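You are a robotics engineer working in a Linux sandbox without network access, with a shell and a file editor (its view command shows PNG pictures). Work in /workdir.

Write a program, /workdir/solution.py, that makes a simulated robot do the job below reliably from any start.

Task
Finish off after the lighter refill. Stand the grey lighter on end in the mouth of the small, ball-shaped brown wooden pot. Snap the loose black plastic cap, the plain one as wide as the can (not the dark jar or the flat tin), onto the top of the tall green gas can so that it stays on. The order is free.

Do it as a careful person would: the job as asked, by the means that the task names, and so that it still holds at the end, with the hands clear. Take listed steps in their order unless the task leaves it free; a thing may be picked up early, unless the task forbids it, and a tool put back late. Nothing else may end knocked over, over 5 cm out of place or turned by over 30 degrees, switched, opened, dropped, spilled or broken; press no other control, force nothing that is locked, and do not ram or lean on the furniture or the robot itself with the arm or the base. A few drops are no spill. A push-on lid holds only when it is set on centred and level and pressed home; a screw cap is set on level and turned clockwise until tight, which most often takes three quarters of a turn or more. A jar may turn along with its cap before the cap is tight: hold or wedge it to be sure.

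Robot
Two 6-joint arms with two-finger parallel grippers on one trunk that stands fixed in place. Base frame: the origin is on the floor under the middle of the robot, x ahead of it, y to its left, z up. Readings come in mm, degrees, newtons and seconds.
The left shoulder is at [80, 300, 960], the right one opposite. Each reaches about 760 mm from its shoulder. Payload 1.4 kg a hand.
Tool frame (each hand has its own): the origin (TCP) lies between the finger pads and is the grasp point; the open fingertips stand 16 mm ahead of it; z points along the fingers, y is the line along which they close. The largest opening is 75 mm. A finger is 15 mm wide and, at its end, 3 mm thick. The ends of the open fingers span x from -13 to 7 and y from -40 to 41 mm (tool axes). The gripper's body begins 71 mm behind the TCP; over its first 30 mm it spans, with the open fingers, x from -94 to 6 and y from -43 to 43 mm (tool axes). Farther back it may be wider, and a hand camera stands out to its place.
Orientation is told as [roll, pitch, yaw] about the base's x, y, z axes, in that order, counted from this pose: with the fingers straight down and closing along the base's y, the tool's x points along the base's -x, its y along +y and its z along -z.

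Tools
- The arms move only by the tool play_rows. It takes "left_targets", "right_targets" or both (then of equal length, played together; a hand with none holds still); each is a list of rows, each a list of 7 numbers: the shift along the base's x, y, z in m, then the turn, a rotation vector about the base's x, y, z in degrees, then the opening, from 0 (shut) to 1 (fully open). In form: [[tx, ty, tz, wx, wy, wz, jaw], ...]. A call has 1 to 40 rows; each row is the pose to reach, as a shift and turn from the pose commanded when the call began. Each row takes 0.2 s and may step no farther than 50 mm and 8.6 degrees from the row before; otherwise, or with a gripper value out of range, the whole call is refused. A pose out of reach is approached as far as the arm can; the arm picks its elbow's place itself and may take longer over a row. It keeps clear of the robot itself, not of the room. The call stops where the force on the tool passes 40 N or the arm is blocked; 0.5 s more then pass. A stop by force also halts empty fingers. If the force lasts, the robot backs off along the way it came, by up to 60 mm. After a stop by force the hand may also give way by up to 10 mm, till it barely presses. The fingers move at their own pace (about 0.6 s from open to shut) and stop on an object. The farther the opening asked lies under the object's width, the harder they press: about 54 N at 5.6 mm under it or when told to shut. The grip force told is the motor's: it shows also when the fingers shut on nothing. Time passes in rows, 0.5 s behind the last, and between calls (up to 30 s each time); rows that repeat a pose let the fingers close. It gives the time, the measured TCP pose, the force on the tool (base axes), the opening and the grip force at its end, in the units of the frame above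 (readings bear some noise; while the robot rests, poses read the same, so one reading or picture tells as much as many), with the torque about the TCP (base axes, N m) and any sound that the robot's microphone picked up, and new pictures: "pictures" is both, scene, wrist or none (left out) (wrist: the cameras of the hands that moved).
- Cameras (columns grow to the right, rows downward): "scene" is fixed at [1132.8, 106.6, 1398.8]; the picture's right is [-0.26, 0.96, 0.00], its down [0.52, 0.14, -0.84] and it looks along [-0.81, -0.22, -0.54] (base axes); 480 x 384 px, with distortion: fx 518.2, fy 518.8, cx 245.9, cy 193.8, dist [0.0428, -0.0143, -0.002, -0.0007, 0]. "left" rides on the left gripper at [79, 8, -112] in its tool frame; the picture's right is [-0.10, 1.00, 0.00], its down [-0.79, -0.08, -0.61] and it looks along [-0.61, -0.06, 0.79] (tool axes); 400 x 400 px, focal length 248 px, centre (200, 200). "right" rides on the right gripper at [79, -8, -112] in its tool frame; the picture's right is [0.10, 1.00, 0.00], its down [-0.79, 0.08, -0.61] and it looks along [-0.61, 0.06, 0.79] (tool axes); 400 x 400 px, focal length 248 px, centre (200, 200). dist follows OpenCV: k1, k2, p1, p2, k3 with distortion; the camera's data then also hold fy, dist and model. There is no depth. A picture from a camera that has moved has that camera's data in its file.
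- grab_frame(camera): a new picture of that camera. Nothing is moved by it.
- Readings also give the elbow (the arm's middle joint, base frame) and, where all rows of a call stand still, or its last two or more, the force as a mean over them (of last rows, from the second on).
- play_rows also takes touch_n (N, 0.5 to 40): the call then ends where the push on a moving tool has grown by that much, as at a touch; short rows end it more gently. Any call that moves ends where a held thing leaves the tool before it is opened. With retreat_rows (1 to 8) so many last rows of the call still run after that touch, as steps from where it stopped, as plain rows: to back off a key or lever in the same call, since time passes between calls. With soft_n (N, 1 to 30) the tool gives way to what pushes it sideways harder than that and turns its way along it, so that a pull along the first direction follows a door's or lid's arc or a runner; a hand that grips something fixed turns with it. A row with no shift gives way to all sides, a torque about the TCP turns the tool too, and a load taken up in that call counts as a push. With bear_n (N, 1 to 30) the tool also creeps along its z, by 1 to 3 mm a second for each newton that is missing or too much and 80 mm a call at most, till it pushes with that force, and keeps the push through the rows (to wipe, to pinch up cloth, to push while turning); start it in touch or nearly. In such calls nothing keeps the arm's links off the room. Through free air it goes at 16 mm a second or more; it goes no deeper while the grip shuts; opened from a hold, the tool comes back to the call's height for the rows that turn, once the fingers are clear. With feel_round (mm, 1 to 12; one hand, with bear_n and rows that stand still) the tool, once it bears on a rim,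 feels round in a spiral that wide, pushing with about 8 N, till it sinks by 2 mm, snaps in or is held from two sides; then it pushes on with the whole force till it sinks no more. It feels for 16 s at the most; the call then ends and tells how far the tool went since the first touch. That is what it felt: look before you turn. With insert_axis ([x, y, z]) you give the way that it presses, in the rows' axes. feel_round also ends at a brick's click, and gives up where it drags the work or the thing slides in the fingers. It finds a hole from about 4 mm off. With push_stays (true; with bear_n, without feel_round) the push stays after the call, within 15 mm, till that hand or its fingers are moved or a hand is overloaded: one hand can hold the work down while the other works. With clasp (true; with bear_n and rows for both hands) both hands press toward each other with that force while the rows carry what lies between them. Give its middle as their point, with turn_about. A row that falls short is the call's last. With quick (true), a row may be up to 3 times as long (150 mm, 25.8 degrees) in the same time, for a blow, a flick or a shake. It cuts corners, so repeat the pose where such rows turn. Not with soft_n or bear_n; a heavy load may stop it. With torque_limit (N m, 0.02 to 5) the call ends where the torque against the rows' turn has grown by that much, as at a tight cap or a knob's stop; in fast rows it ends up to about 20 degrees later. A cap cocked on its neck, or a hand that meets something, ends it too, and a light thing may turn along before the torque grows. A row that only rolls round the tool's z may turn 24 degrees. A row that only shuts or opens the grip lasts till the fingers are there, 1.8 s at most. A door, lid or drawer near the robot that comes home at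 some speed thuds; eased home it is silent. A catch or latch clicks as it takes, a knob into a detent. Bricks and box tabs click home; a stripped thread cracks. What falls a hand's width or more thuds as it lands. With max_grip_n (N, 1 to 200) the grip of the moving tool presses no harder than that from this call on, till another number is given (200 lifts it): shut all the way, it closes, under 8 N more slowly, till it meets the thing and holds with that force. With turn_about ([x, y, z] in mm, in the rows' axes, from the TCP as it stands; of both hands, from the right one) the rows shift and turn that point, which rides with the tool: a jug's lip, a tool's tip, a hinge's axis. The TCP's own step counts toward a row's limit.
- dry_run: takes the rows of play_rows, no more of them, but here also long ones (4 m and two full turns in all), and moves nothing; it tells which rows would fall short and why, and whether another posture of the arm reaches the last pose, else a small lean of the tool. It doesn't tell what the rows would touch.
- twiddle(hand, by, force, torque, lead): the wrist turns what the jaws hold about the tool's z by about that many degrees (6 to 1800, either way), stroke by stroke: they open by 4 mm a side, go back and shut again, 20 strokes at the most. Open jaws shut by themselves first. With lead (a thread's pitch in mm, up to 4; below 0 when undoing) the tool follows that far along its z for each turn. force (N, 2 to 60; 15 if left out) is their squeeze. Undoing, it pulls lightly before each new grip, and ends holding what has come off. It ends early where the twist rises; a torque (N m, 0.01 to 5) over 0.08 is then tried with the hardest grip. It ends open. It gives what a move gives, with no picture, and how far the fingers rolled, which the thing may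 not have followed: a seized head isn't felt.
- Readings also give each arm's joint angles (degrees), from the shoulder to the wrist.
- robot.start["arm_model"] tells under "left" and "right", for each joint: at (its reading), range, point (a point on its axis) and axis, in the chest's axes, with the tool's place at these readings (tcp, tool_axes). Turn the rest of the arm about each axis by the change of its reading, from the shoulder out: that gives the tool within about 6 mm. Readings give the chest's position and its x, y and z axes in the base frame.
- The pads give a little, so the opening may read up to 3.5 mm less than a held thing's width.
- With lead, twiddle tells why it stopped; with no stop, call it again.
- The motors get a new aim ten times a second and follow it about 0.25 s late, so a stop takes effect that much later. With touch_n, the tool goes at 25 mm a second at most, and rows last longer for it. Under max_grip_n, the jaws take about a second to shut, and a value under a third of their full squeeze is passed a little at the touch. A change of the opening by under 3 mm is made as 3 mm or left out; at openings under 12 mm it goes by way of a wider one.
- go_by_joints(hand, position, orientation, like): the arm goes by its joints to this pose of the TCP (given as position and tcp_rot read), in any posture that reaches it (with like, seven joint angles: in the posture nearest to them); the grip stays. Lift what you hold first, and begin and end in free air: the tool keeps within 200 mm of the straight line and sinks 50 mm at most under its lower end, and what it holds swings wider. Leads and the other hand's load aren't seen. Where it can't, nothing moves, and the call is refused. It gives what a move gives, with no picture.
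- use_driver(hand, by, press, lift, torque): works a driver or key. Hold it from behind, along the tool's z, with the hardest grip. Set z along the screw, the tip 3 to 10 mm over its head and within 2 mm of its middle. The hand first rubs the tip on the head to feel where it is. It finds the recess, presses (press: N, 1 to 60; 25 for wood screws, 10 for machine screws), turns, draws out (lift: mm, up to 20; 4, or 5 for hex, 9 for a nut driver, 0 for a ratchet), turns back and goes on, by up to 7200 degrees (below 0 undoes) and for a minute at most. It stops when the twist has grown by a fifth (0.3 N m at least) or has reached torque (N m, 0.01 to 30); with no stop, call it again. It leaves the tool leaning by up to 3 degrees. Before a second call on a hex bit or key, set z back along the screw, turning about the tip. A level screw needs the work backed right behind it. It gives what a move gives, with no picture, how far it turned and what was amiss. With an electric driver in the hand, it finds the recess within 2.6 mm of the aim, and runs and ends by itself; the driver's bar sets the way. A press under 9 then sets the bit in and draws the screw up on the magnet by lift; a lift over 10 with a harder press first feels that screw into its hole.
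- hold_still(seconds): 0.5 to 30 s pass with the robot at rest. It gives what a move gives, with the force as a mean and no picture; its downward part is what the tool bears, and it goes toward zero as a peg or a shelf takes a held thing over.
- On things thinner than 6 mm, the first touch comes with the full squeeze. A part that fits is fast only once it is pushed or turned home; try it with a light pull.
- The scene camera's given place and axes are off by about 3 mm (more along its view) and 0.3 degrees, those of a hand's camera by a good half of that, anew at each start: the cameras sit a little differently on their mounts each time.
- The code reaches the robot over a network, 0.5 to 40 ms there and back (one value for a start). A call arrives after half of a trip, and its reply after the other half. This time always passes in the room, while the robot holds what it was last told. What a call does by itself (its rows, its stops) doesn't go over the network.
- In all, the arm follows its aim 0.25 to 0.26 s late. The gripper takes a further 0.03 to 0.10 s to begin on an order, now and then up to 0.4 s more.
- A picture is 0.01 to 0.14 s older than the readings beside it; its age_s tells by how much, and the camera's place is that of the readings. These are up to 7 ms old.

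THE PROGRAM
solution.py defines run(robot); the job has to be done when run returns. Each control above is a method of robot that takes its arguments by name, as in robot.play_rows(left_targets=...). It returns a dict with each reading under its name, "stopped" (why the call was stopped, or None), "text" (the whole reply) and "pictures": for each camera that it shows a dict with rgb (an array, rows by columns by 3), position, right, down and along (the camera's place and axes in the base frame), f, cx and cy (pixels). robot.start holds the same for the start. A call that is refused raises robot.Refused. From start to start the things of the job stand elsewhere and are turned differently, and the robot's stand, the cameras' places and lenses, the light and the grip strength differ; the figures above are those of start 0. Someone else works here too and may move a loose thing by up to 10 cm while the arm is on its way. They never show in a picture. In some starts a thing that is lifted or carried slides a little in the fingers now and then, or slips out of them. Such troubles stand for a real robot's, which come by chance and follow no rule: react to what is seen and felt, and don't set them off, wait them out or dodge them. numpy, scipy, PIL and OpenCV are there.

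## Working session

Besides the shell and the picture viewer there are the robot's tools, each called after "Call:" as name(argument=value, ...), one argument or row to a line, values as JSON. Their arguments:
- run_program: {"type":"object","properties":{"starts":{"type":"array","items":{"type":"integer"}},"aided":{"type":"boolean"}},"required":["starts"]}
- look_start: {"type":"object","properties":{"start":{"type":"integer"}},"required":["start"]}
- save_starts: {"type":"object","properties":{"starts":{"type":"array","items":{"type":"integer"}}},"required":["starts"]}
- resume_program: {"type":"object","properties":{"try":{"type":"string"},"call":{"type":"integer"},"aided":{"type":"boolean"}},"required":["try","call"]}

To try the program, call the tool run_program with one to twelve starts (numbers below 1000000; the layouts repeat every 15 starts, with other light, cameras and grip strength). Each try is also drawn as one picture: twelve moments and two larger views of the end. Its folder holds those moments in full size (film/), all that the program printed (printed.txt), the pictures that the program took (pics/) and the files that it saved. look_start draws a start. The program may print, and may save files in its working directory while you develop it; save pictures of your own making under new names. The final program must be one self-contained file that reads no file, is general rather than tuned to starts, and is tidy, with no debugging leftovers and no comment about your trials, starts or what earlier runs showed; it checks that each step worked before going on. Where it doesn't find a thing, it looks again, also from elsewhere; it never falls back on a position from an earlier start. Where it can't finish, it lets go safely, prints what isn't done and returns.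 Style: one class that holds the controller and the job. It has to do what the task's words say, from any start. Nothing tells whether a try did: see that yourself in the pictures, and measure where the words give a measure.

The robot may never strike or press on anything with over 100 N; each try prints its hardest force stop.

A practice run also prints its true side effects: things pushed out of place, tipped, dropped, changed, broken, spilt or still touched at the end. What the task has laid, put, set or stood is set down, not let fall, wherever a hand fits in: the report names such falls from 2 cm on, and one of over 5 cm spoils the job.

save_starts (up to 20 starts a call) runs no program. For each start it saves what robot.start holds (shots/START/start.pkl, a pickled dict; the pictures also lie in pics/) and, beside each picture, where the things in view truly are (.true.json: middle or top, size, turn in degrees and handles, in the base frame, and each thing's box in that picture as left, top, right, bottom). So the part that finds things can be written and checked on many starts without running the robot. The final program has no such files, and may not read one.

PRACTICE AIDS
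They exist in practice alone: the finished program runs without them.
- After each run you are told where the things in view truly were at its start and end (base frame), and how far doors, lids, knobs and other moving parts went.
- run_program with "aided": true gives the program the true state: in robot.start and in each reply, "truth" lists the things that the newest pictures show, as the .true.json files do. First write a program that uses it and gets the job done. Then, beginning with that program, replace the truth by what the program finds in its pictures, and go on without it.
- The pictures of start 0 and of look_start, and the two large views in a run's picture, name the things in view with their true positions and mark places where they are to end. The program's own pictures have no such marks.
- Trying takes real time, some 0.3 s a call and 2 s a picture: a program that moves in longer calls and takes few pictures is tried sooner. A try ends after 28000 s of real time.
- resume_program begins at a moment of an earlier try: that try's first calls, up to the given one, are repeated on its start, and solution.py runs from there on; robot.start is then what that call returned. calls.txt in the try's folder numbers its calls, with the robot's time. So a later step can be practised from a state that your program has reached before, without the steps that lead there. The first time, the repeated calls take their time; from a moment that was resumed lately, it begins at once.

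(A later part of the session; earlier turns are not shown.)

```bash
cd /workdir; cat dev/mkf.py; cat dev/mock.py; cat dev/sm.py; cat dev/se.py; cat dev/ed.py; ls dev runs | head -120
```

```text
"""mkf.py "{start: [fault, ...]}" : build solution.py with injected faults"""
import sys,pickle,glob
F=eval(sys.argv[1]); T=[(pickle.load(open(f'/workdir/shots/{s}/start.pkl','rb'))['pictures']['scene']['position'].tolist(),F.get(s,[])) for s in range(15)]
open('/workdir/solution.py','w').write(''.join(open(f).read() for f in sorted(glob.glob('/workdir/src/*.py')))+open('/workdir/dev/wrap.py').read()+f'\n_FAULTS={T}\n'+open('/workdir/dev/fault.py').read())
"""kinematic mock: planning test with faked vision. mock.py n seed [move]"""
from lib import *
import json,time,traceback,lib
LAY=[]
for s in range(15):
    T={}
    for f in glob.glob(f'/workdir/shots/{s}/pics/*scene*.true.json'):
        d=json.load(open(f)); d=d if isinstance(d,list) else next(v for v in d.values() if isinstance(v,list))
        T.update({t['name']:t for t in d})
    LAY.append((np.array(T['butane can']['centre'][:2],float),np.array(T['small wooden pot']['centre'][:2],float)))
class Rob:
    Refused=KeyError
    def __init__(s,lay,rng,move):
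        s.start=pickle.load(open(f'/workdir/shots/{lay}/start.pkl','rb')); s.rd=dict(s.start); s.rng=rng
        s.arms={h:make_arm(s.start,h) for h in HANDS}; s.q={h:a.home.copy() for h,a in s.arms.items()}
        for a in s.arms.values(): a.limits=a.range
        s.cmd={h:forward(a,a.home)[0] for h,a in s.arms.items()}
        C=Job(s).covariance; s.off={h:rng.multivariate_normal(np.zeros(6),C[:6,:6]*.8) for h in HANDS}
        can,pot=LAY[lay]; s.edge=can[0]-69; s.held={}; s.rows=0; s.calls=0; s.snap=False; s.worst=(99,'')
        s.T={'can':standing(can),'pot':standing(pot),'cap':standing(can+[101,-163]),'torch':standing(can+[166,-96]),'lighter':lying(can+[-61,-71.5],5,LIGHTER_HALF)}
        s.note=''
        if move:
            name=move if move in s.T else rng.choice(['can','cap','pot','lighter'])
            for _ in range(200):
                d=rng.uniform(50,100)*along(rng.uniform(0,360)); p=(turn([0,0,rng.normal()*25])@s.T[name][0],s.T[name][1]+d); c=on_axis(p,BULK[name][1]/2)
                if min(c[0],p[1][0])>s.edge+30 and all(np.hypot(*(c-on_axis(q,BULK[n][1]/2))[:2])>68 for n,q in s.T.items() if n!=name): break
            s.T[name]=p; s.note=f'{name}->{c[:2].round()}'
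        s.update()
    def true(s,h): return forward(s.arms[h],s.q[h]+s.off[h])[0]
    def update(s):
        for h in HANDS:
            p=forward(s.arms[h],s.q[h])[0]; s.rd[h+'_position']=p[1]; s.rd[h+'_tcp_rot']=Rotation.from_matrix(p[0]@DOWNWARD).as_euler('xyz',degrees=True); s.rd[h+'_joint angles']=np.insert(s.q[h],2,0)
            if h in s.held: s.T[s.held[h][0]]=compose(s.true(h),s.held[h][1])
        s.rd['stopped']=None
    def hold_still(s,**k): return dict(s.rd)
    def play_rows(s,max_grip_n=None,quick=False,**k):
        (key,rows),=k.items(); h=key[:-8]; o=s.cmd[h]; s.calls+=1; s.rd['heard']=None
        assert len(rows)<=40,'too many rows'
        for r in rows:
            p=nudge(o,np.r_[r[3:6],np.array(r[:3])*1000]); t=twist_between(s.cmd[h],p); assert np.linalg.norm(t[:3])<8.6*(1+2*quick) and np.linalg.norm(t[3:])<50*(1+2*quick)
            s.cmd[h]=p; q=inverse(s.arms[h],p,s.q[h],0)[0]; s.rows+=1
            s.q[h]=np.clip(s.q[h],q-PLAY,q+PLAY); s.update(); w=r[6]*75; tp=s.true(h)
            if h in s.held and w>GRIP_WIDTH[s.held[h][0]][0]:
                n=s.held.pop(h)[0]; P=s.T[n]
                if n=='cap' and P[1][2]>900: s.T[n]=standing(s.T['can'][1],CAP_SEAT); assert np.hypot(*(P[1]-s.T[n][1])[:2])<8
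                elif abs(P[0][2,2])<.5: s.T[n]=lying(P[1],heading(P[0][:,2]),LIGHTER_HALF if n=='lighter' else CAP_RADIUS)
            elif h not in s.held and w==0:
                for n in ('cap','lighter'):
                    l=compose(invert(s.T[n]),(tp[0],tp[0]@PAD+tp[1]))[1]
                    if np.hypot(*l[:2])<14 and 0<l[2]<BULK[n][1]-3 and max_grip_n and max_grip_n<100: s.held[h]=(n,compose(invert(tp),s.T[n]))
                tip=tp[0]@[5,0,16]+tp[1]
                if quick: s.snap=True; s.rd['heard']='snap'
            s.rd[h+'_grip_width']=w=({'cap':49,'lighter':23}[s.held[h][0]] if h in s.held else w)
            B=hand_balls(h,w); B[:,:3]=B[:,:3]@tp[0].T+tp[1]
            for n in ('can','torch','pot'):
                c=clearance(B,s.T[n][1],BULK[n][0],TABLE+BULK[n][1]-(13 if n=='can' else 0))
                if not(n=='can' and s.T['cap'][1][2]>900): s.worst=min(s.worst,(round(c),n))
        return dict(s.rd)
class M(Job):
    def look(s,camera):
        if camera=='scene': return SimpleNamespace(shapes={},hand=None,told=(np.eye(3),np.array([1133,107,1399.])))
        a=s.arms[camera]
        if a.load: a.grip=a.seat=s.robot.held[camera][1]
        return SimpleNamespace(shapes={},hand=camera,in_tool=(np.eye(3),LENS))
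    def fake(s,view,name,prior):
        P=s.robot.T[name]
        if view.hand:
            l=compose(invert(s.robot.true(view.hand)),P); d=on_axis(l,BULK[name][1]/2)-LENS
            if d@SIGHT/np.linalg.norm(d)<.72 or np.linalg.norm(d)>520: return None
            P=compose(s.tool(view.hand),l)
        if name!='lighter': P=(turn([0,0,heading(prior.pose[0][:,0])-heading(P[0][:,0])])@P[0],P[1]) if abs(P[0][2,2])>.7 else P
        t=twist_between(prior.pose,P); Rr=spread(3,3,3 if name=='lighter' else 100,1,1,1) if view.hand else spread(3,3,100,4,4,4)
        K=prior.covariance@np.linalg.inv(prior.covariance+Rr); 
        return SimpleNamespace(prior=prior,twist=K@t,covariance=prior.covariance-K@prior.covariance,surprise=np.sqrt(t@np.linalg.solve(prior.covariance+Rr,t)))
    def match(s,view,name): return SimpleNamespace(merit=0,shown=1)
    def track(s,view,name):
        s.aim_camera(view); f=s.fake(view,name,s.expectation(view,name,s.places[name]))
        if f and f.surprise<6: s.learn(name,f); return True
        return False
    def search(s,view,name,*a,**k):
        s.aim_camera(view); f=s.fake(view,name,s.expectation(view,name,s.robot.T[name],anew=True))
        if f and s.holder(name) is None: s.learn(name,f); return True
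        return False
def bare(view,xs,ys):
    R=CUR[0]; X,Y=np.meshgrid(xs,ys,indexing='ij'); y0=R.T['torch'][1][1]-17
    return np.minimum.reduce([X-R.edge,y0-140-Y,Y-y0+440,np.hypot(X-R.T['pot'][1][0],Y-R.T['pot'][1][1])-42]).clip(0)
CUR=[None]; lib.bare_table=bare; lib.mouth_light=lambda *a:1
def one(a):
    i,seed,move=a; out=[]; lib.print=lambda *a:a[0]=='MOUTH' or out.append(' '.join(map(str,a)))
    R=CUR[0]=Rob(i%15,np.random.default_rng(i+1000*seed),move); j=M(R); t=time.process_time()
    try: j.run()
    except Exception: out.append(traceback.format_exc()[-500:])
    e=R.T['lighter'][1]-R.T['pot'][1]; ok=R.snap and np.hypot(*e[:2])<6 and R.T['lighter'][0][2,2]>.98
    if not ok or out or R.worst[0]<1 or seed==0: return f'{i} {"ok" if ok else "FAIL"} {R.note} can {R.T["can"][1][:2].round()} pot {R.T["pot"][1][:2].round()} rows {R.rows} calls {R.calls} cpu {time.process_time()-t:.0f} {R.worst} {out[:3]}'
if __name__=='__main__':
    from multiprocessing import Pool
    n,seed=int(sys.argv[1]),int(sys.argv[2]); move=sys.argv[3] if len(sys.argv)>3 else None
    print('\n'.join(filter(None,Pool(2).map(one,[(i,seed,move) for i in range(n)],1))))
"""sm.py prefix : short summary of runs"""
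import sys,glob,re
for d in sorted(glob.glob('/workdir/runs/'+sys.argv[1]+'*'),key=lambda d:int(d.split('start')[1])):
    L=open(d+'/log.txt').read().split('\n'); o=[]; n=0
    for l in L:
        m=re.match(r'#(\d+)',l)
        if m: n=m.group(1)
        if l.startswith('!!'): o.append(f'{n}:'+l[3:90])
        elif l.startswith('== ') and l.split()[1] in('fetch_cap','seat_cap','press_cap','fetch_lighter','lay_lighter','stand_lighter'): o.append(''.join(w[0] for w in l.split()[1].split('_')).upper()+str(n))
        elif 'SLID' in l: o.append('slid'+l.split()[0][1:-1])
        elif re.search(r' (thud|snap)',l): o.append(re.search(r'(thud|snap)',l).group(1)+n)
    print(d.split('/')[-1],' '.join(o),'end',n)
"""se.py prefix : how far other things moved (from logged truth)"""
import sys,glob,pickle,numpy as np
for d in sorted(glob.glob('/workdir/runs/'+sys.argv[1]+'*'),key=lambda d:(d.split('/')[-1][:3],int(d.split('start')[1]))):
    L=pickle.load(open(d+'/calls.pkl','rb')); first={}; last={}
    for o in [L['start']]+[c[2] for c in L['calls']]:
        for t in o.get('truth') or []:
            first.setdefault(t['name'],t); last[t['name']]=t
    out=[]
    for n,a in first.items():
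        b=last[n]
        if 'centre' not in a or n in('pocket lighter','can cap'): continue
        m=np.linalg.norm(np.subtract(a['centre'],b['centre'])); ti=abs(a.get('tilt',0)-b.get('tilt',0))
        s=''
        if 'own_corners' in a: s=' c%d'%np.linalg.norm(np.subtract(a['own_corners'],b['own_corners']),axis=1).max()
        if m>3 or ti>10 or s: out.append(f"{n.split()[-1]} {m:.0f}"+(f' t{ti}' if ti>5 else '')+s)
    print(d.split('/')[-1],'; '.join(out))
V='/workdir/src/2_vision.py'; J='/workdir/src/4_job.py'; A='/workdir/src/3_arm.py'; W='/workdir/dev/wrap.py'; H='/workdir/src/1_head.py'
def sub(f,a,b,n=1):
    s=open(f).read(); assert a in s,(f,a); open(f,'w').write(s.replace(a,b) if n==0 else s.replace(a,b,n))
def method(name,new,f=J,indent='    '):
    """replace a def by new text"""
    import re
    s=open(f).read(); m=re.search(r'^%sdef %s\(.*?(?=^\n(%s(def |#|@)|\n|\S)|\Z)'%(indent,name,indent),s,re.S|re.M); assert m,name
    open(f,'w').write(s[:m.start()]+new.lstrip('\n')+s[m.end()+(0 if new.strip() else 1):])
dev:
a1.py
ba.py
base.py
cal1.pkl
cal1.py
cal2.py
cal2_0.5.pkl
cal2_1.pkl
cal3.py
col.py
crop.py
e1.py
e2.py
e3.py
e4.py
e5.py
e6.py
e7.py
e8.py
e9.py
ed.py
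fault.py
fr.py
fv.py
jl.py
kin.py
lg.pkl
lg.py
lg2.pkl
lg2.py
lg3.pkl
lg3.py
lg3b.py
lg4.py
lg5.pkl
lg5.py
lg6.py
lg7.py
lib.py
m1.py
mkf.py
mock.py
mont.py
nz.py
ov.py
pnp.py
px.py
q1.py
q2.py
q3.py
q4.py
q5.py
q6.py
r1.py
r2.py
rp.py
sc.py
scc.py
scv.py
se.py
sh.py
sheet.py
sm.py
sq.py
st.py
sw.py
t1.py
t2.py
t3.py
t4.py
tt.py
vis0.py
vis1.py
wrap.py

runs:
002_start1
003_start3
004_start3
005_start4
006_start4
007_start4
008_start4
009_start16
010_start0
010_start1
010_start10
010_start13
010_start14
010_start2
010_start5
010_start7
011_start0
011_start1
011_start13
011_start2
011_start3
011_start5
012_start4
013_start4
014_start4
015_start4
016_start15
016_start17
016_start18
016_start20
016_start25
016_start28
016_start29
016_start31
017_start4
018_start4
019_start0
019_start1
019_start10
019_start13
019_start2
019_start3
019_start5
```

```bash
cd /workdir; cat dev/fault.py; cd dev; OMP_NUM_THREADS=1 timeout 500 python3 mock.py 15 1
```

```text
# ---- dev fault injection (aided runs only). _FAULTS is put in front by mkf.py
_STAGE = dict(name=None, seen={}, n=0)
def _stage(name):
    g = getattr(Dev, name)
    def f(s, *a, **k):
        _STAGE['seen'][name] = _STAGE['seen'].get(name, 0) + 1
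        _STAGE.update(name=name + str(_STAGE['seen'][name]), n=0)
        return g(s, *a, **k)
    setattr(Dev, name, f)
for _n in 'fetch_cap seat_cap press_cap fetch_lighter lay_lighter stand_lighter'.split(): _stage(_n)
_JOB = [None]
_init = Dev.__init__
def _init2(s, robot):
    _JOB[0] = s; _init(s, robot)
    key = np.array(robot.start['pictures']['scene']['position'])
    s.faults = list(min(_FAULTS, key=lambda f: np.linalg.norm(key - f[0]))[1])
Dev.__init__ = _init2
def _play(s, **k):
    play = _Rob.__getattr__(s, 'play_rows'); job = _JOB[0]
    h = 'left' if 'left_targets' in k else 'right'; key = h + '_targets'; rows = k[key]; arm = job.arms[h]
    if arm.load or not _STAGE['name'] or not _STAGE['name'].startswith('fetch') or any(f[0] == 'shift' for f in job.faults): _STAGE['n'] += 1
    for f in list(job.faults):
        if f[1] == _STAGE['name'] and f[2] == _STAGE['n']:
            job.faults.remove(f); _log('!! FAULT', f)
            if f[0] == 'drop':
                o = play(**{key: rows[:max(1, int(len(rows) * f[3]))]})
                play(**{key: [[0] * 6 + [min(1, (o[h + '_grip_width'] + 10) / 75)]] * 3})
                o = dict(play(**{key: [[0] * 7] * 2})); o['stopped'] = 'the held thing left the tool'
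                return o
            if f[0] == 'slide':
                m = on_axis(arm.seat, 0); R = turn([0, f[3][0], 0])
                arm.grip = arm.seat = R @ arm.seat[0], PAD + R @ (m - PAD) + [f[3][1], 0, f[3][2]]
            if f[0] == 'shift':
                job.places[f[3]] = nudge(job.places[f[3]], np.r_[0, 0, f[4][2], f[4][0], f[4][1], 0])
    return play(**k)
_Rob.play_rows = _play
```

```bash
cd /workdir; python3 dev/sm.py 028; python3 dev/mkf.py "{6:[('drop','stand_lighter1',2,1.0),('drop','seat_cap1',2,1.0)], 7:[('drop','stand_lighter1',1,0.5)], 8:[('drop','seat_cap1',1,0.15),('drop','lay_lighter1',1,0.3)], 9:[('drop','stand_lighter1',1,0.25),('drop','seat_cap1',1,0.5)]}"; python3 -m py_compile solution.py
```

```text
028_start1 FL0 16:FAULT ('drop', 'fetch_lighter1', 1, 1.0) 20:Setback: the lighter slipped out of the fingers. FL20 LL38 slid41 FL44 slid58 SL57 slid63 slid65 FC75 87:FAULT ('drop', 'fetch_cap1', 1, 1.0) 91:Setback: the cap slipped out of the fingers. FC91 slid102 SC101 slid109 PC115 snap124 end 128
028_start2 FL0 LL23 23:FAULT ('drop', 'lay_lighter1', 1, 0.45) 28:Setback: the lighter slipped out of the fingers. FL28 LL45 FL51 SL66 slid70 slid72 FC81 88:Setback: the way to the cap is blocked. FC88 slid98 SC97 97:FAULT ('drop', 'seat_cap1', 1, 0.2) thud100 102:Setback: the cap slipped out of the fingers. FC102 SC117 127:Setback: the can is not where it was. SC127 slid139 152:Setback: the right hand does not settle. SC152 slid162 slid174 175:Setback: the right hand does not settle. 180:Not done: the cap is not snapped onto the can. end 181
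028_start3 FL0 LL17 FL23 SL36 36:FAULT ('drop', 'stand_lighter1', 1, 0.7) 41:Setback: the lighter slipped out of the fingers. FL41 LL58 FL64 SL81 slid84 FC98 slid111 SC110 110:FAULT ('drop', 'seat_cap1', 1, 0.6) thud113 115:Setback: the cap slipped out of the fingers. FC115 SC128 slid141 slid147 PC149 snap158 end 162
028_start4 FL0 LL17 FL24 SL39 39:FAULT ('shift', 'stand_lighter1', 1, 'pot', (50, -70, 0)) 44:Setback: the pot has moved. SL44 slid47 FC59 61:FAULT ('shift', 'fetch_cap1', 2, 'cap', (-40, -70, 0)) 67:Setback: the cap has moved. FC67 SC78 PC100 snap111 end 115
028_start5 FL0 LL19 FL25 slid39 SL38 38:FAULT ('slide', 'stand_lighter1', 1, (10, 3, -4)) slid41 FC56 SC68 68:FAULT ('slide', 'seat_cap1', 1, (8, 2, -3)) slid72 PC86 snap97 end 101
028_start6 FL0 LL19 FL26 SL39 slid42 41:FAULT ('drop', 'stand_lighter1', 2, 1.0) 46:Setback: the lighter slipped out of the fingers. FL46 60:Setback: the lighter is not to be seen. FL60 74:Setback: the lighter is not to be seen. FL74 88:Setback: the lighter is not to be seen. FL88 102:Setback: the lighter is not to be seen. 102:Not done: the lighter does not stand in the pot. FC102 SC116 118:FAULT ('drop', 'seat_cap1', 2, 1.0) 122:Setback: the cap slipped out of the fingers. FC122 137:Setback: the cap is not to be seen. FC137 152:Setback: the cap is not to be seen. FC152 167:Setback: the cap is not to be seen. FC167 182:Setback: the cap is not to be seen. 182:Not done: the cap is not snapped onto the can. end 184
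```

Call:
run_program(
  starts=[6,7,8,9],
  aided=true,
)

```text
start 6: the program ran to its end; ended at 140 s after 77 calls; force stops 0; side effects: none; picture: runs/033_start6/film.png
truly, at the start (base frame, mm): pocket lighter middle [478.0, 45.0, 768.0], turned -85.0 degrees; small wooden pot middle [681.0, -198.0, 784.0], turned 80.0 degrees; butane can middle [499.0, 113.0, 857.0], turned -75.0 degrees; square file middle [433.0, 267.0, 763.0], turned -65.0 degrees; mechanical pencil middle [499.0, 219.0, 764.0], turned -48.0 degrees; steel micro spatula middle [465.0, 155.0, 762.0], turned 6.0 degrees; stubby screwdriver middle [562.0, 221.0, 770.0], turned 14.0 degrees; ballpoint pen middle [566.0, 215.0, 765.0], turned -94.0 degrees; clipper lever middle [604.0, 291.0, 767.0], turned to -0.0 degrees (shut 0.0, open 360.0); nail clipper middle [605.0, 293.0, 765.0], turned -109.0 degrees; brass spacer middle [618.0, 331.0, 764.0], turned 16.0 degrees; thick filling nozzle middle [450.0, 78.0, 767.0], turned 0.0 degrees; chewing gum pack middle [617.0, 234.0, 764.0], turned -39.0 degrees; splitter lead middle [580.0, 142.0, 764.0]; splitter socket middle [552.0, 97.0, 765.0], turned 82.0 degrees; smoked box lid middle [682.0, 311.0, 863.0], turned to -0.0 degrees (shut 0.0, open 110.0)
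truly, at the end (base frame, mm): pocket lighter middle [682.0, -198.0, 804.0], turned -75.0 degrees; small wooden pot middle [681.0, -198.0, 784.0], turned 80.0 degrees; butane can middle [499.0, 113.0, 857.0], turned -75.0 degrees; can cap middle [499.0, 113.0, 959.0], turned 22.0 degrees; square file middle [433.0, 267.0, 763.0], turned -65.0 degrees; mechanical pencil middle [499.0, 219.0, 764.0], turned -48.0 degrees; stubby screwdriver middle [562.0, 221.0, 770.0], turned 14.0 degrees; ballpoint pen middle [566.0, 215.0, 765.0], turned -94.0 degrees; paper tissue strip middle [480.0, 29.0, 762.0], its own corners [[427.0, -137.0, 760.0], [523.0, -137.0, 760.0], [545.0, 195.0, 771.0], [441.0, 179.0, 763.0]], 100% lying open; clipper lever middle [604.0, 291.0, 767.0], turned to -0.0 degrees (shut 0.0, open 360.0); splitter lead middle [580.0, 142.0, 764.0]; splitter socket middle [552.0, 97.0, 765.0], turned 82.0 degrees; nail clipper middle [605.0, 293.0, 765.0], turned -109.0 degrees; splitter lead middle [588.0, 138.0, 764.0]; chewing gum pack middle [617.0, 234.0, 764.0], turned -39.0 degrees; splitter socket middle [565.0, 95.0, 765.0], turned 88.0 degrees
truly, parts that move: clipper lever turns from 0 (shut) to 360 (open) degrees: -0 at the start, -0 to -0 on the way, -0 at the end; smoked box lid turns from 0 (shut) to 110 (open) degrees: -0 at the start, -0 to -0 on the way, -0 at the end; gas lever slides from 0 (shut) to 3 (open) mm: -0 at the start, -0 to 0.4 on the way, -0 at the end; spark wheel turns from 0 (shut) to 360 (open) degrees: 0 at the start, 0 to 0 on the way, 0 at the end; valve stem slides from 0 (shut) to 2 (open) mm: -0 at the start, -0 to -0 on the way, -0 at the end; torch button slides from 0 (shut) to 2 (open) mm: -0 at the start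, -0 to -0 on the way, -0 at the end
Setback: the lighter slipped out of the fingers.
Setback: the cap slipped out of the fingers.
t 140.3 calls 77 pics 29 cpu 16

start 7: the program ran to its end; ended at 229 s after 148 calls; force stops 0; side effects: none; picture: runs/033_start7/film.png
truly, at the start (base frame, mm): pocket lighter middle [478.0, 45.0, 768.0], turned -85.0 degrees; small wooden pot middle [647.0, -277.0, 784.0], turned -46.0 degrees; butane can middle [499.0, 113.0, 857.0], turned -75.0 degrees; square file middle [433.0, 267.0, 763.0], turned -65.0 degrees; mechanical pencil middle [499.0, 219.0, 764.0], turned -48.0 degrees; steel micro spatula middle [465.0, 155.0, 762.0], turned 6.0 degrees; stubby screwdriver middle [562.0, 221.0, 770.0], turned 14.0 degrees; ballpoint pen middle [566.0, 215.0, 765.0], turned -94.0 degrees; clipper lever middle [604.0, 291.0, 767.0], turned to -0.0 degrees (shut 0.0, open 360.0); nail clipper middle [605.0, 293.0, 765.0], turned -109.0 degrees; brass spacer middle [618.0, 331.0, 764.0], turned 16.0 degrees; thick filling nozzle middle [450.0, 78.0, 767.0], turned 0.0 degrees; chewing gum pack middle [617.0, 234.0, 764.0], turned -39.0 degrees; splitter lead middle [580.0, 142.0, 764.0]; splitter lead middle [588.0, 138.0, 764.0]; splitter socket middle [552.0, 97.0, 765.0], turned 82.0 degrees
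truly, at the end (base frame, mm): pocket lighter middle [648.0, -278.0, 804.0], turned -85.0 degrees; small wooden pot middle [647.0, -277.0, 784.0], turned -46.0 degrees; butane can middle [499.0, 112.0, 857.0], turned -75.0 degrees; can cap middle [499.0, 112.0, 959.0], turned 10.0 degrees; mechanical pencil middle [499.0, 219.0, 764.0], turned -48.0 degrees; stubby screwdriver middle [562.0, 221.0, 770.0], turned 14.0 degrees; ballpoint pen middle [566.0, 215.0, 765.0], turned -94.0 degrees; paper tissue strip middle [479.0, 28.0, 762.0], its own corners [[423.0, -136.0, 760.0], [519.0, -139.0, 760.0], [545.0, 195.0, 771.0], [441.0, 179.0, 763.0]], 100% lying open; clipper lever middle [604.0, 291.0, 767.0], turned to -0.0 degrees (shut 0.0, open 360.0); splitter lead middle [580.0, 142.0, 764.0]; splitter socket middle [552.0, 97.0, 765.0], turned 82.0 degrees; nail clipper middle [605.0, 293.0, 765.0], turned -109.0 degrees; splitter lead middle [588.0, 138.0, 764.0]; chewing gum pack middle [617.0, 234.0, 764.0], turned -39.0 degrees; splitter socket middle [565.0, 95.0, 765.0], turned 88.0 degrees; thin gold ring middle [583.0, 118.0, 762.0], turned 19.0 degrees
truly, parts that move: clipper lever turns from 0 (shut) to 360 (open) degrees: -0 at the start, -0 to -0 on the way, -0 at the end; gas lever slides from 0 (shut) to 3 (open) mm: -0 at the start, -0 to -0 on the way, -0 at the end; spark wheel turns from 0 (shut) to 360 (open) degrees: 0 at the start, 0 to 0 on the way, 0 at the end; valve stem slides from 0 (shut) to 2 (open) mm: -0 at the start, -0 to -0 on the way, -0 at the end; torch button slides from 0 (shut) to 2 (open) mm: -0 at the start, -0 to -0 on the way, -0 at the end
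Setback: the lighter slipped out of the fingers.
Setback: the lighter is not in the pot.
t 228.6 calls 148 pics 62 cpu 34

start 8: the program ran to its end; ended at 216 s after 135 calls; force stops 0; side effects: none; picture: runs/033_start8/film.png
truly, at the start (base frame, mm): pocket lighter middle [478.0, 45.0, 768.0], turned -85.0 degrees; small wooden pot middle [653.0, -243.0, 784.0], turned -151.0 degrees; butane can middle [499.0, 113.0, 857.0], turned -75.0 degrees; square file middle [433.0, 267.0, 763.0], turned -65.0 degrees; mechanical pencil middle [499.0, 219.0, 764.0], turned -48.0 degrees; steel micro spatula middle [465.0, 155.0, 762.0], turned 6.0 degrees; stubby screwdriver middle [562.0, 221.0, 770.0], turned 14.0 degrees; ballpoint pen middle [566.0, 215.0, 765.0], turned -94.0 degrees; clipper lever middle [604.0, 291.0, 767.0], turned to -0.0 degrees (shut 0.0, open 360.0); nail clipper middle [605.0, 293.0, 765.0], turned -109.0 degrees; brass spacer middle [618.0, 331.0, 764.0], turned 16.0 degrees; thick filling nozzle middle [450.0, 78.0, 767.0], turned 0.0 degrees; chewing gum pack middle [617.0, 234.0, 764.0], turned -39.0 degrees; splitter lead middle [580.0, 142.0, 764.0]; splitter lead middle [588.0, 138.0, 764.0]; splitter socket middle [552.0, 97.0, 765.0], turned 82.0 degrees
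truly, at the end (base frame, mm): pocket lighter middle [653.0, -241.0, 804.0], turned -82.0 degrees; small wooden pot middle [653.0, -243.0, 784.0], turned -151.0 degrees; butane can middle [499.0, 113.0, 857.0], turned -75.0 degrees; square file middle [433.0, 267.0, 763.0], turned -65.0 degrees; can cap middle [499.0, 113.0, 959.0], turned 2.0 degrees; mechanical pencil middle [499.0, 219.0, 764.0], turned -48.0 degrees; stubby screwdriver middle [562.0, 221.0, 770.0], turned 14.0 degrees; ballpoint pen middle [566.0, 215.0, 765.0], turned -94.0 degrees; clipper lever middle [604.0, 291.0, 767.0], turned to -0.0 degrees (shut 0.0, open 360.0); splitter lead middle [580.0, 142.0, 764.0]; splitter socket middle [552.0, 97.0, 765.0], turned 82.0 degrees; nail clipper middle [605.0, 293.0, 765.0], turned -109.0 degrees; paper tissue strip middle [483.0, 24.0, 761.0], its own corners [[435.0, -146.0, 760.0], [530.0, -143.0, 760.0], [544.0, 194.0, 772.0], [440.0, 177.0, 763.0]], 100% lying open; splitter lead middle [588.0, 138.0, 764.0]; chewing gum pack middle [617.0, 234.0, 764.0], turned -39.0 degrees; splitter socket middle [565.0, 95.0, 765.0], turned 88.0 degrees
truly, parts that move: clipper lever turns from 0 (shut) to 360 (open) degrees: -0 at the start, -0 to -0 on the way, -0 at the end; valve stem slides from 0 (shut) to 2 (open) mm: -0 at the start, -0 to -0 on the way, -0 at the end; gas lever slides from 0 (shut) to 3 (open) mm: -0 at the start, -0 to -0 on the way, -0 at the end; spark wheel turns from 0 (shut) to 360 (open) degrees: 0 at the start, 0 to 0 on the way, 0 at the end; torch button slides from 0 (shut) to 2 (open) mm: -0 at the start, -0 to -0 on the way, -0 at the end; upper ear cup turns from 0 (shut) to 60 (open) degrees: -0 at the start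, -0 to -0 on the way, -0 at the end
Setback: the lighter slipped out of the fingers.
Setback: the cap slipped out of the fingers.
Setback: the cap is not on the can.
t 215.6 calls 135 pics 55 cpu 28

start 9: the program ran to its end; ended at 301 s after 195 calls; force stops 0; side effects: lighter was dropped, not set down; butane can/cap was dropped, not set down; picture: runs/033_start9/film.png
truly, at the start (base frame, mm): pocket lighter middle [478.0, 45.0, 768.0], turned -85.0 degrees; small wooden pot middle [572.0, -202.0, 784.0], turned -33.0 degrees; butane can middle [499.0, 113.0, 857.0], turned -75.0 degrees; square file middle [433.0, 267.0, 763.0], turned -65.0 degrees; mechanical pencil middle [499.0, 219.0, 764.0], turned -48.0 degrees; steel micro spatula middle [465.0, 155.0, 762.0], turned 6.0 degrees; stubby screwdriver middle [562.0, 221.0, 770.0], turned 14.0 degrees; ballpoint pen middle [566.0, 215.0, 765.0], turned -94.0 degrees; clipper lever middle [604.0, 291.0, 767.0], turned to -0.0 degrees (shut 0.0, open 360.0); nail clipper middle [605.0, 293.0, 765.0], turned -109.0 degrees; brass spacer middle [618.0, 331.0, 764.0], turned 16.0 degrees; thick filling nozzle middle [450.0, 78.0, 767.0], turned 0.0 degrees; chewing gum pack middle [617.0, 234.0, 764.0], turned -39.0 degrees; splitter lead middle [580.0, 142.0, 764.0]; splitter lead middle [588.0, 138.0, 764.0]; splitter socket middle [552.0, 97.0, 765.0], turned 82.0 degrees
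truly, at the end (base frame, mm): pocket lighter middle [572.0, -202.0, 804.0], turned -76.0 degrees; small wooden pot middle [572.0, -202.0, 784.0], turned -33.0 degrees; butane can middle [500.0, 113.0, 857.0], turned -75.0 degrees; can cap middle [500.0, 113.0, 960.0], turned -11.0 degrees; valve stem middle [500.0, 113.0, 959.0], slid to -0.0 (shut 0.0, open 2.0); mechanical pencil middle [499.0, 219.0, 764.0], turned -48.0 degrees; stubby screwdriver middle [562.0, 221.0, 770.0], turned 14.0 degrees; ballpoint pen middle [566.0, 215.0, 765.0], turned -94.0 degrees; clipper lever middle [604.0, 291.0, 767.0], turned to -0.0 degrees (shut 0.0, open 360.0); splitter lead middle [580.0, 142.0, 764.0]; nail clipper middle [605.0, 293.0, 765.0], turned -109.0 degrees; splitter socket middle [552.0, 97.0, 765.0], turned 82.0 degrees; paper tissue strip middle [480.0, 26.0, 761.0], its own corners [[427.0, -143.0, 760.0], [523.0, -143.0, 760.0], [545.0, 195.0, 771.0], [441.0, 180.0, 763.0]], 100% lying open; splitter lead middle [588.0, 138.0, 764.0]; chewing gum pack middle [617.0, 234.0, 764.0], turned -39.0 degrees; splitter socket middle [565.0, 95.0, 765.0], turned 88.0 degrees
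truly, parts that move: clipper lever turns from 0 (shut) to 360 (open) degrees: -0 at the start, -0 to -0 on the way, -0 at the end; valve stem slides from 0 (shut) to 2 (open) mm: -0 at the start, -0 to -0 on the way, -0 at the end; gas lever slides from 0 (shut) to 3 (open) mm: -0 at the start, -0 to -0 on the way, -0 at the end; torch button slides from 0 (shut) to 2 (open) mm: -0 at the start, -0 to -0 on the way, -0 at the end; spark wheel turns from 0 (shut) to 360 (open) degrees: 0 at the start, 0 to 0 on the way, 0 at the end
Setback: the lighter slipped out of the fingers.
Setback: the lighter is not in the pot.
Setback: the cap slipped out of the fingers.
Setback: the cap is not on the can.
Setback: the cap is not on the can.
Setback: the cap is not to be seen.
Setback: the cap is not to be seen.
Setback: the cap is not to be seen.
Setback: the cap is not to be seen.
Not done: the cap is not snapped onto the can.
t 301.2 calls 195 pics 87 cpu 50
```

```bash
cd /workdir; python3 dev/sm.py 033; grep -n "seat_cap" -A70 runs/033_start9/log.txt | cut -c1-230 | head -130
```

```text
033_start6 FL0 LL17 FL23 SL36 38:FAULT ('drop', 'stand_lighter1', 2, 1.0) 43:Setback: the lighter slipped out of the fingers. FC45 SC57 59:FAULT ('drop', 'seat_cap1', 2, 1.0) 63:Setback: the cap slipped out of the fingers. PC63 snap72 end 76
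033_start7 FL0 LL19 FL26 slid44 SL43 43:FAULT ('drop', 'stand_lighter1', 1, 0.5) 48:Setback: the lighter slipped out of the fingers. 50:Setback: the lighter is not in the pot. FL50 LL73 FL79 SL92 slid95 FC104 slid118 SC117 PC132 snap143 end 147
033_start8 FL0 LL19 19:FAULT ('drop', 'lay_lighter1', 1, 0.3) 24:Setback: the lighter slipped out of the fingers. FL24 LL43 FL49 SL62 slid65 FC78 slid91 SC90 90:FAULT ('drop', 'seat_cap1', 1, 0.15) 95:Setback: the cap slipped out of the fingers. PC95 97:Setback: the cap is not on the can. FC97 SC107 PC121 snap130 end 134
033_start9 FL0 LL19 FL25 SL36 36:FAULT ('drop', 'stand_lighter1', 1, 0.25) thud39 41:Setback: the lighter slipped out of the fingers. 43:Setback: the lighter is not in the pot. FL43 slid67 SL66 slid70 FC84 slid100 SC99 99:FAULT ('drop', 'seat_cap1', 1, 0.5) 104:Setback: the cap slipped out of the fingers. PC104 106:Setback: the cap is not on the can. FC106 slid118 SC117 slid124 slid130 132:Setback: the cap is not on the can. FC132 147:Setback: the cap is not to be seen. FC147 162:Setback: the cap is not to be seen. FC162 177:Setback: the cap is not to be seen. FC177 192:Setback: the cap is not to be seen. 192:Not done: the cap is not snapped onto the can. end 194
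168:== seat_cap ['left']
169-== find ['can']
170:!! FAULT ('drop', 'seat_cap1', 1, 0.5)
171-#101 t=161.0 play_rows left n=15  [520.0, 38.4, 968.7] [-2.1, -26.9, -28.8] w 47.9 F [10.8, -6.0, 3.3]  
172-#102 t=162.3 play_rows left n=3  [519.6, 38.6, 967.3] [-2.1, -26.9, -28.7] w 58.0 F [7.8, -4.0, 3.3]  
173-#103 t=166.6 play_rows left n=2  [519.8, 38.8, 966.8] [-2.2, -27.0, -28.6] w 0.0 F [6.0, -4.2, 2.4]  
174-#104 t=168.6 hold_still right n=0 {'seconds': 1.5} [348.0, -265.3, 961.2] [-1.8, -11.2, -0.2] w 75.1 F [0.8, -0.3, 0.1]   | miss [25.6, -74.0, -65.1]
175-!! Setback: the cap slipped out of the fingers.
176-== press_cap []
177-== find ['can']
178-#105 t=174.4 play_rows left n=24  [469.7, 123.6, 1026.8] [-1.4, -23.9, -22.5] w 0.0 F [-5.9, 2.1, -3.7]   | miss [-0.3, -0.5, 5.0]
179-#106 t=176.7 play_rows left n=3 {'max_grip_n': 200} [470.0, 124.7, 1027.0] [-1.4, -23.9, -22.4] w 75.1 F [0.4, -0.3, -0.2]   | miss [0.3, 0.7, 0.0]
180-== check_cap ['left']
181-   [107 left] track can ok merit 0.85 m 0.85 sh 0.88 sur 0.8 tw [-1.6, 0.5, -0.0] at [493.9, 115.9, 869.0] err [-5.1, 2.9] true [499.0, 113.0, 857.0] tilt 0
182-   [107 left] track cap NO merit 0.21 m 0.36 sh 1.00 sur 1.6 tw [-2.9, 2.3, -1.4] at [494.0, 115.3, 959.5] err [-11.0, 70.3] true [505.0, 45.0, 779.0] tilt 0
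183-!! Setback: the cap is not on the can.
184-== fetch_cap []
185-== find ['can']
186-== find ['cap']
187-   [108 scene] track can ok merit 0.85 m 0.85 sh 1.00 sur 0.6 tw [-4.2, 7.1, -7.0] at [494.0, 115.4, 869.0] err [-5.0, 2.4] true [499.0, 113.0, 857.0] tilt 0
188-   [108 scene] track pot ok merit 0.84 m 0.84 sh 1.00 sur 0.6 tw [-5.8, 7.6, -12.1] at [567.0, -200.7, 785.0] err [-5.0, 1.3] true [572.0, -202.0, 784.0] tilt 0
189-   [108 scene] search cap ok merit 0.95 m 0.95 sh 1.00 sur 0.4 tw [-13.5, 20.3, -3.2] at [500.0, 47.3, 778.5] err [-5.0, 2.3] true [505.0, 45.0, 779.0] tilt 0
190-#109 t=182.0 play_rows left n=17  [348.4, 256.3, 967.0] [-1.2, -9.3, 0.3] w 75.1 F [3.7, -0.4, 1.4]   | miss [1.4, 1.6, 4.9]
191-== take ['right', 'cap']
192-#110 t=185.6 play_rows right n=15  [491.0, 13.9, 866.2] [-3.7, -53.0, 70.1] w 75.1 F [0.3, 0.4, 2.8]   | miss [1.7, 1.0, 0.2]
193-   [111 right] track cap ok merit 0.63 m 0.63 sh 1.00 sur 2.4 tw [0.2, 2.9, -3.7] at [499.7, 46.8, 778.5] err [-5.3, 1.8] true [505.0, 45.0, 779.0] tilt 0
194-#112 t=187.2 play_rows right n=4  [495.0, 37.6, 832.0] [-2.4, -53.8, 69.3] w 75.1 F [-3.2, -2.8, 1.3]   | miss [-3.3, -0.9, -2.2]
195-   [113 right] track cap ok merit 0.60 m 0.60 sh 1.00 sur 2.0 tw [0.1, -0.1, -1.8] at [500.0, 45.7, 778.5] err [-5.0, 0.7] true [505.0, 45.0, 779.0] tilt 0
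196-#114 t=188.7 play_rows right n=4  [502.0, 49.9, 795.4] [-3.9, -54.7, 69.9] w 75.1 F [-2.7, -0.8, 0.9]   | miss [1.7, 0.9, 1.3]
197-== settle ['right']
198-   [115 right] track cap ok merit 0.55 m 0.55 sh 1.00 sur 0.6 tw [0.4, 0.8, 0.1] at [500.1, 45.8, 778.5] err [-4.9, 0.8] true [505.0, 45.0, 779.0] tilt 0
199-#116 t=192.4 play_rows right n=3 {'max_grip_n': 8} [503.2, 51.7, 797.3] [-4.4, -55.0, 70.4] w 46.6 F [-1.6, -1.0, 1.7]   | miss [1.1, 1.6, 1.7]
200-#117 t=193.8 play_rows right n=4  [505.0, 51.6, 827.8] [-4.6, -55.1, 70.4] w 47.2 F [1.3, 1.2, -3.7]   | miss [1.2, -0.1, -0.1]
201-   [118] grip cap merit 0.89 steady 0.44 tw [0.1, -2.3, -0.3, -3.7, -0.6, 3.1] SLID foot [16.6, -0.5, 24.2] pitch 50.5 err [-3.0, 3.2, 1.3] true [508.0, 46.0, 809.0] tilt 0
202:== seat_cap ['right']
203-== find ['can']
204-#119 t=197.9 play_rows right n=17  [490.7, 122.4, 1025.4] [-1.6, -53.9, 43.9] w 47.2 F [-5.0, -5.4, -1.6]   | miss [1.4, 0.9, 2.7]
205-   [120] grip cap merit 0.99 steady 0.84 tw [-0.1, 2.5, 0.0, 2.1, 0.7, -1.3]  foot [16.9, -0.2, 24.3] pitch 50.3 err [-2.1, 2.5, 2.2] true [497.0, 117.0, 1004.0] tilt 2
206-   [120 right] track can ok merit 0.75 m 0.75 sh 0.42 sur 0.9 tw [2.5, 0.1, 0.1] at [494.2, 116.2, 869.0] err [-4.8, 3.2] true [499.0, 113.0, 857.0] tilt 0
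207-#121 t=199.8 play_rows right n=3  [494.3, 119.0, 1012.5] [-0.8, -53.6, 42.7] w 52.4 F [-3.5, -3.5, -2.2]   | miss [2.2, 0.1, 3.8]
208-   [122] grip cap merit 0.98 steady 0.83 tw [0.0, 0.5, 0.0, 1.5, 0.5, -2.2]  foot [16.9, -0.3, 24.1] pitch 50.2 err [-3.7, 2.4, 2.1] true [500.0, 114.0, 991.0] tilt 3
209-   [122 right] track can ok merit 0.71 m 0.71 sh 0.45 sur 0.8 tw [0.4, -0.9, 1.1] at [494.2, 116.3, 869.0] err [-4.8, 3.3] true [499.0, 113.0, 857.0] tilt 0
210-#123 t=201.4 play_rows right n=4  [492.2, 119.6, 995.3] [-0.8, -52.9, 43.1] w 52.7 F [0.5, 1.2, 0.6]   | miss [-1.3, 1.4, 0.1]
211-== settle ['right']
212-   [124] grip cap merit 0.80 steady 0.50 tw [0.0, -1.1, -0.0, 1.2, 0.9, -1.1] SLID foot [17.8, 0.4, 23.1] pitch 49.3 err [-6.1, 3.8, 2.5] true [498.0, 113.0, 973.0] tilt 3
213-   [124 right] track can ok merit 0.71 m 0.71 sh 0.43 sur 1.0 tw [-1.0, -1.1, 2.8] at [494.1, 116.2, 869.0] err [-4.9, 3.2] true [499.0, 113.0, 857.0] tilt 0
214-#125 t=203.1 play_rows right n=3  [496.2, 117.3, 986.3] [-1.5, -51.9, 43.1] w 52.7 F [-3.2, -2.2, -0.1]   | miss [2.4, -2.6, -1.6]
215-== settle ['right']
216-   [126] grip cap merit 0.75 steady 0.71 tw [-0.2, 0.5, 0.2, -0.0, -0.1, -0.3]  foot [17.7, 0.3, 23.1] pitch 49.4 err [-3.6, 1.2, 0.6] true [500.0, 113.0, 965.0] tilt 4
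217-   [126 right] track can ok merit 0.72 m 0.72 sh 0.44 sur 1.5 tw [1.4, -0.7, 0.2] at [494.2, 116.2, 869.0] err [-4.8, 3.2] true [499.0, 113.0, 857.0] tilt 0
218-#127 t=204.3 play_rows right n=2  [495.3, 117.8, 986.1] [-1.2, -51.9, 43.2] w 52.7 F [0.4, 0.3, 1.7]   | miss [0.5, -0.1, 0.7]
219-   [128] grip cap merit 0.74 steady 0.68 tw [-0.3, 0.5, 0.2, -0.1, -0.2, -0.1]  foot [17.8, 0.2, 23.2] pitch 49.4 err [-5.5, 2.4, 0.2] true [500.0, 113.0, 965.0] tilt 4
220-   [128 right] track can ok merit 0.77 m 0.77 sh 0.44 sur 1.2 tw [-0.4, -1.7, 1.1] at [494.2, 116.2, 869.0] err [-4.8, 3.2] true [499.0, 113.0, 857.0] tilt 0
221-#129 t=205.7 play_rows right n=3  [496.0, 119.8, 982.6] [-1.6, -53.1, 43.5] w 52.7 F [6.0, 5.8, 2.1]   | miss [0.8, 1.8, 2.2]
222-   [130] grip cap merit 0.84 steady 0.65 tw [-0.4, -4.8, 0.5, 1.0, -0.3, 1.4] SLID foot [18.9, 0.1, 24.5] pitch 44.6 err [-6.7, 3.2, -1.1] true [502.0, 114.0, 961.0] tilt 3
223-== release ['right']
224-#131 t=207.1 play_rows right n=3 {'max_grip_n': 200} [494.8, 118.3, 979.6] [-2.0, -52.8, 44.1] w 74.9 F [3.9, 3.3, 0.8]   | miss [-1.0, -1.0, -2.2]
225-#132 t=209.0 play_rows right n=7  [454.2, 79.9, 1001.9] [-2.1, -52.2, 44.2] w 74.9 F [4.3, 4.6, 2.0]   | miss [-1.2, -1.1, -3.6]
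226-== check_cap ['right']
227-   [133 right] track can ok merit 0.76 m 0.76 sh 0.67 sur 1.2 tw [0.8, 2.5, 2.8] at [494.0, 116.2, 869.0] err [-6.0, 3.2] true [500.0, 113.0, 857.0] tilt 0
228-   [133 right] track cap NO merit 0.55 m 0.55 sh 1.00 sur 1.6 tw [1.0, 0.5, -2.3] at [493.9, 116.0, 959.5] err [-6.1, 3.0] true [500.0, 113.0, 960.0] tilt 0
229-!! Setback: the cap is not on the can.
230-== fetch_cap []
231-== find ['can']
232-== find ['cap']
233-   [134 scene] track can ok merit 0.83 m 0.83 sh 1.00 sur 0.6 tw [-3.8, 7.1, -7.4] at [493.9, 116.1, 869.0] err [-6.1, 3.1] true [500.0, 113.0, 857.0] tilt 0
234-   [134 scene] track pot ok merit 0.85 m 0.85 sh 1.00 sur 0.5 tw [-6.0, 7.9, -12.8] at [566.6, -200.3, 785.0] err [-5.4, 1.7] true [572.0, -202.0, 784.0] tilt 0
235-   [134 scene] search cap NO merit 0.54 m 0.54 sh 1.00 sur 0.4 tw [5.0, -22.0, 12.0]
236-== overlook ['right']
237-#135 t=213.5 play_rows right n=13  [400.2, 24.1, 1002.6] [-1.8, -24.1, 44.5] w 74.9 F [-3.9, -3.4, -3.1]   | miss [1.2, -1.2, 0.5]
238-   [136 right] track can ok merit 0.59 m 0.59 sh 1.00 sur 0.7 tw [0.4, -1.5, -0.1] at [493.9, 116.1, 869.0] err [-6.1, 3.1] true [500.0, 113.0, 857.0] tilt 0
239-   [136 right] search cap NO merit 0.56 m 0.63 sh 1.00 sur 0.2 tw [0.6, -0.9, -0.4]
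240-== overlook ['right']
241-#137 t=215.7 play_rows right n=5  [425.0, -5.2, 1000.8] [-2.3, -24.1, 39.9] w 74.9 F [1.9, 3.4, 0.9]   | miss [3.4, -1.7, 1.2]
242-   [138 right] track can ok merit 0.60 m 0.60 sh 1.00 sur 0.5 tw [0.1, -0.6, 0.8] at [494.0, 116.0, 869.0] err [-6.0, 3.0] true [500.0, 113.0, 857.0] tilt 0
243-   [138 right] search cap NO merit 0.61 m 0.66 sh 1.00 sur 0.4 tw [-11.8, -14.3, -0.8]
244-== overlook ['right']
245-#139 t=218.1 play_rows right n=6  [500.2, -23.3, 1002.5] [-1.7, -32.8, 32.4] w 74.9 F [-6.2, -4.2, -3.8]   | miss [2.3, -1.9, 0.9]
246-   [140 right] track can ok merit 0.69 m 0.69 sh 0.95 sur 1.1 tw [0.1, -0.6, -2.0] at [494.0, 116.1, 869.0] err [-6.0, 3.1] true [500.0, 113.0, 857.0] tilt 0
247-   [140 right] search cap NO merit 0.50 m 0.50 sh 1.00 sur 0.2 tw [1.9, -1.1, 1.0]
248-== overlook ['right']
249-#141 t=221.2 play_rows right n=10  [434.1, -149.0, 999.9] [-2.3, -17.2, 22.4] w 74.9 F [5.0, 2.2, 2.8]   | miss [0.9, -2.0, 2.6]
250-   [142 right] track can ok merit 0.81 m 0.81 sh 0.68 sur 0.7 tw [-0.1, 1.1, -1.0] at [494.1, 116.1, 869.0] err [-5.9, 3.1] true [500.0, 113.0, 857.0] tilt 0
251-   [142 right] track pot ok merit 0.84 m 0.84 sh 1.00 sur 1.3 tw [3.5, -0.6, -6.2] at [566.8, -200.2, 785.0] err [-5.2, 1.8] true [572.0, -202.0, 784.0] tilt 0
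252-   [142 right] search cap NO merit 0.63 m 0.67 sh 1.00 sur 0.4 tw [-10.4, -22.0, -0.0]
253-== overlook ['right']
254-#143 t=224.2 play_rows right n=8  [520.0, -157.0, 998.2] [-1.9, -25.9, 17.3] w 74.9 F [-2.1, -0.8, -1.1]   | miss [1.0, -1.7, -1.5]
255-   [144 right] track pot ok merit 0.73 m 0.73 sh 1.00 sur 1.2 tw [2.3, -1.5, -4.7] at [566.7, -200.2, 785.0] err [-5.3, 1.8] true [572.0, -202.0, 784.0] tilt 0
256-   [144 right] search cap NO merit 0.56 m 0.56 sh 1.00 sur 0.1 tw [2.6, 4.3, -0.6]
257-== overlook ['right']
258-#145 t=227.7 play_rows right n=11  [439.3, -303.7, 993.5] [-2.6, -14.2, 0.2] w 74.9 F [5.3, 0.2, 2.4]   | miss [-0.7, -1.9, -1.9]
259-   [146 right] track pot ok merit 0.92 m 0.92 sh 0.73 sur 0.7 tw [1.0, 0.7, -4.1] at [566.7, -200.1, 785.0] err [-5.3, 1.9] true [572.0, -202.0, 784.0] tilt 0
260-   [146 right] search cap NO merit 0.53 m 0.53 sh 0.78 sur 0.2 tw [-8.6, -4.6, 0.3]
261-== overlook ['right']
262-#147 t=230.7 play_rows right n=10  [532.6, -299.0, 995.2] [-2.1, -23.8, 0.7] w 74.9 F [1.9, -1.0, 1.1]   | miss [2.9, 1.5, -1.1]
263-   [148 right] track pot ok merit 0.74 m 0.74 sh 1.00 sur 1.1 tw [1.3, 2.4, -4.9] at [566.7, -200.2, 785.0] err [-5.3, 1.8] true [572.0, -202.0, 784.0] tilt 0
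264-   [148 right] search cap NO merit 0.46 m 0.46 sh 0.43 sur 1.1 tw [45.9, 49.2, 0.2]
265-!! Setback: the cap is not to be seen.
266-== fetch_cap []
267-== find ['can']
268-== find ['cap']
269-   [149 scene] track can ok merit 0.83 m 0.83 sh 1.00 sur 0.5 tw [-4.2, 7.7, -7.9] at [493.9, 116.4, 869.0] err [-6.1, 3.4] true [500.0, 113.0, 857.0] tilt 0
270-   [149 scene] track pot ok merit 0.86 m 0.86 sh 1.00 sur 0.4 tw [-5.8, 7.5, -12.2] at [566.6, -200.1, 785.0] err [-5.4, 1.9] true [572.0, -202.0, 784.0] tilt 0
271-   [149 scene] search cap NO merit 0.58 m 0.58 sh 1.00 sur 0.3 tw [3.5, -17.7, 8.2]
272-== overlook ['right']
```

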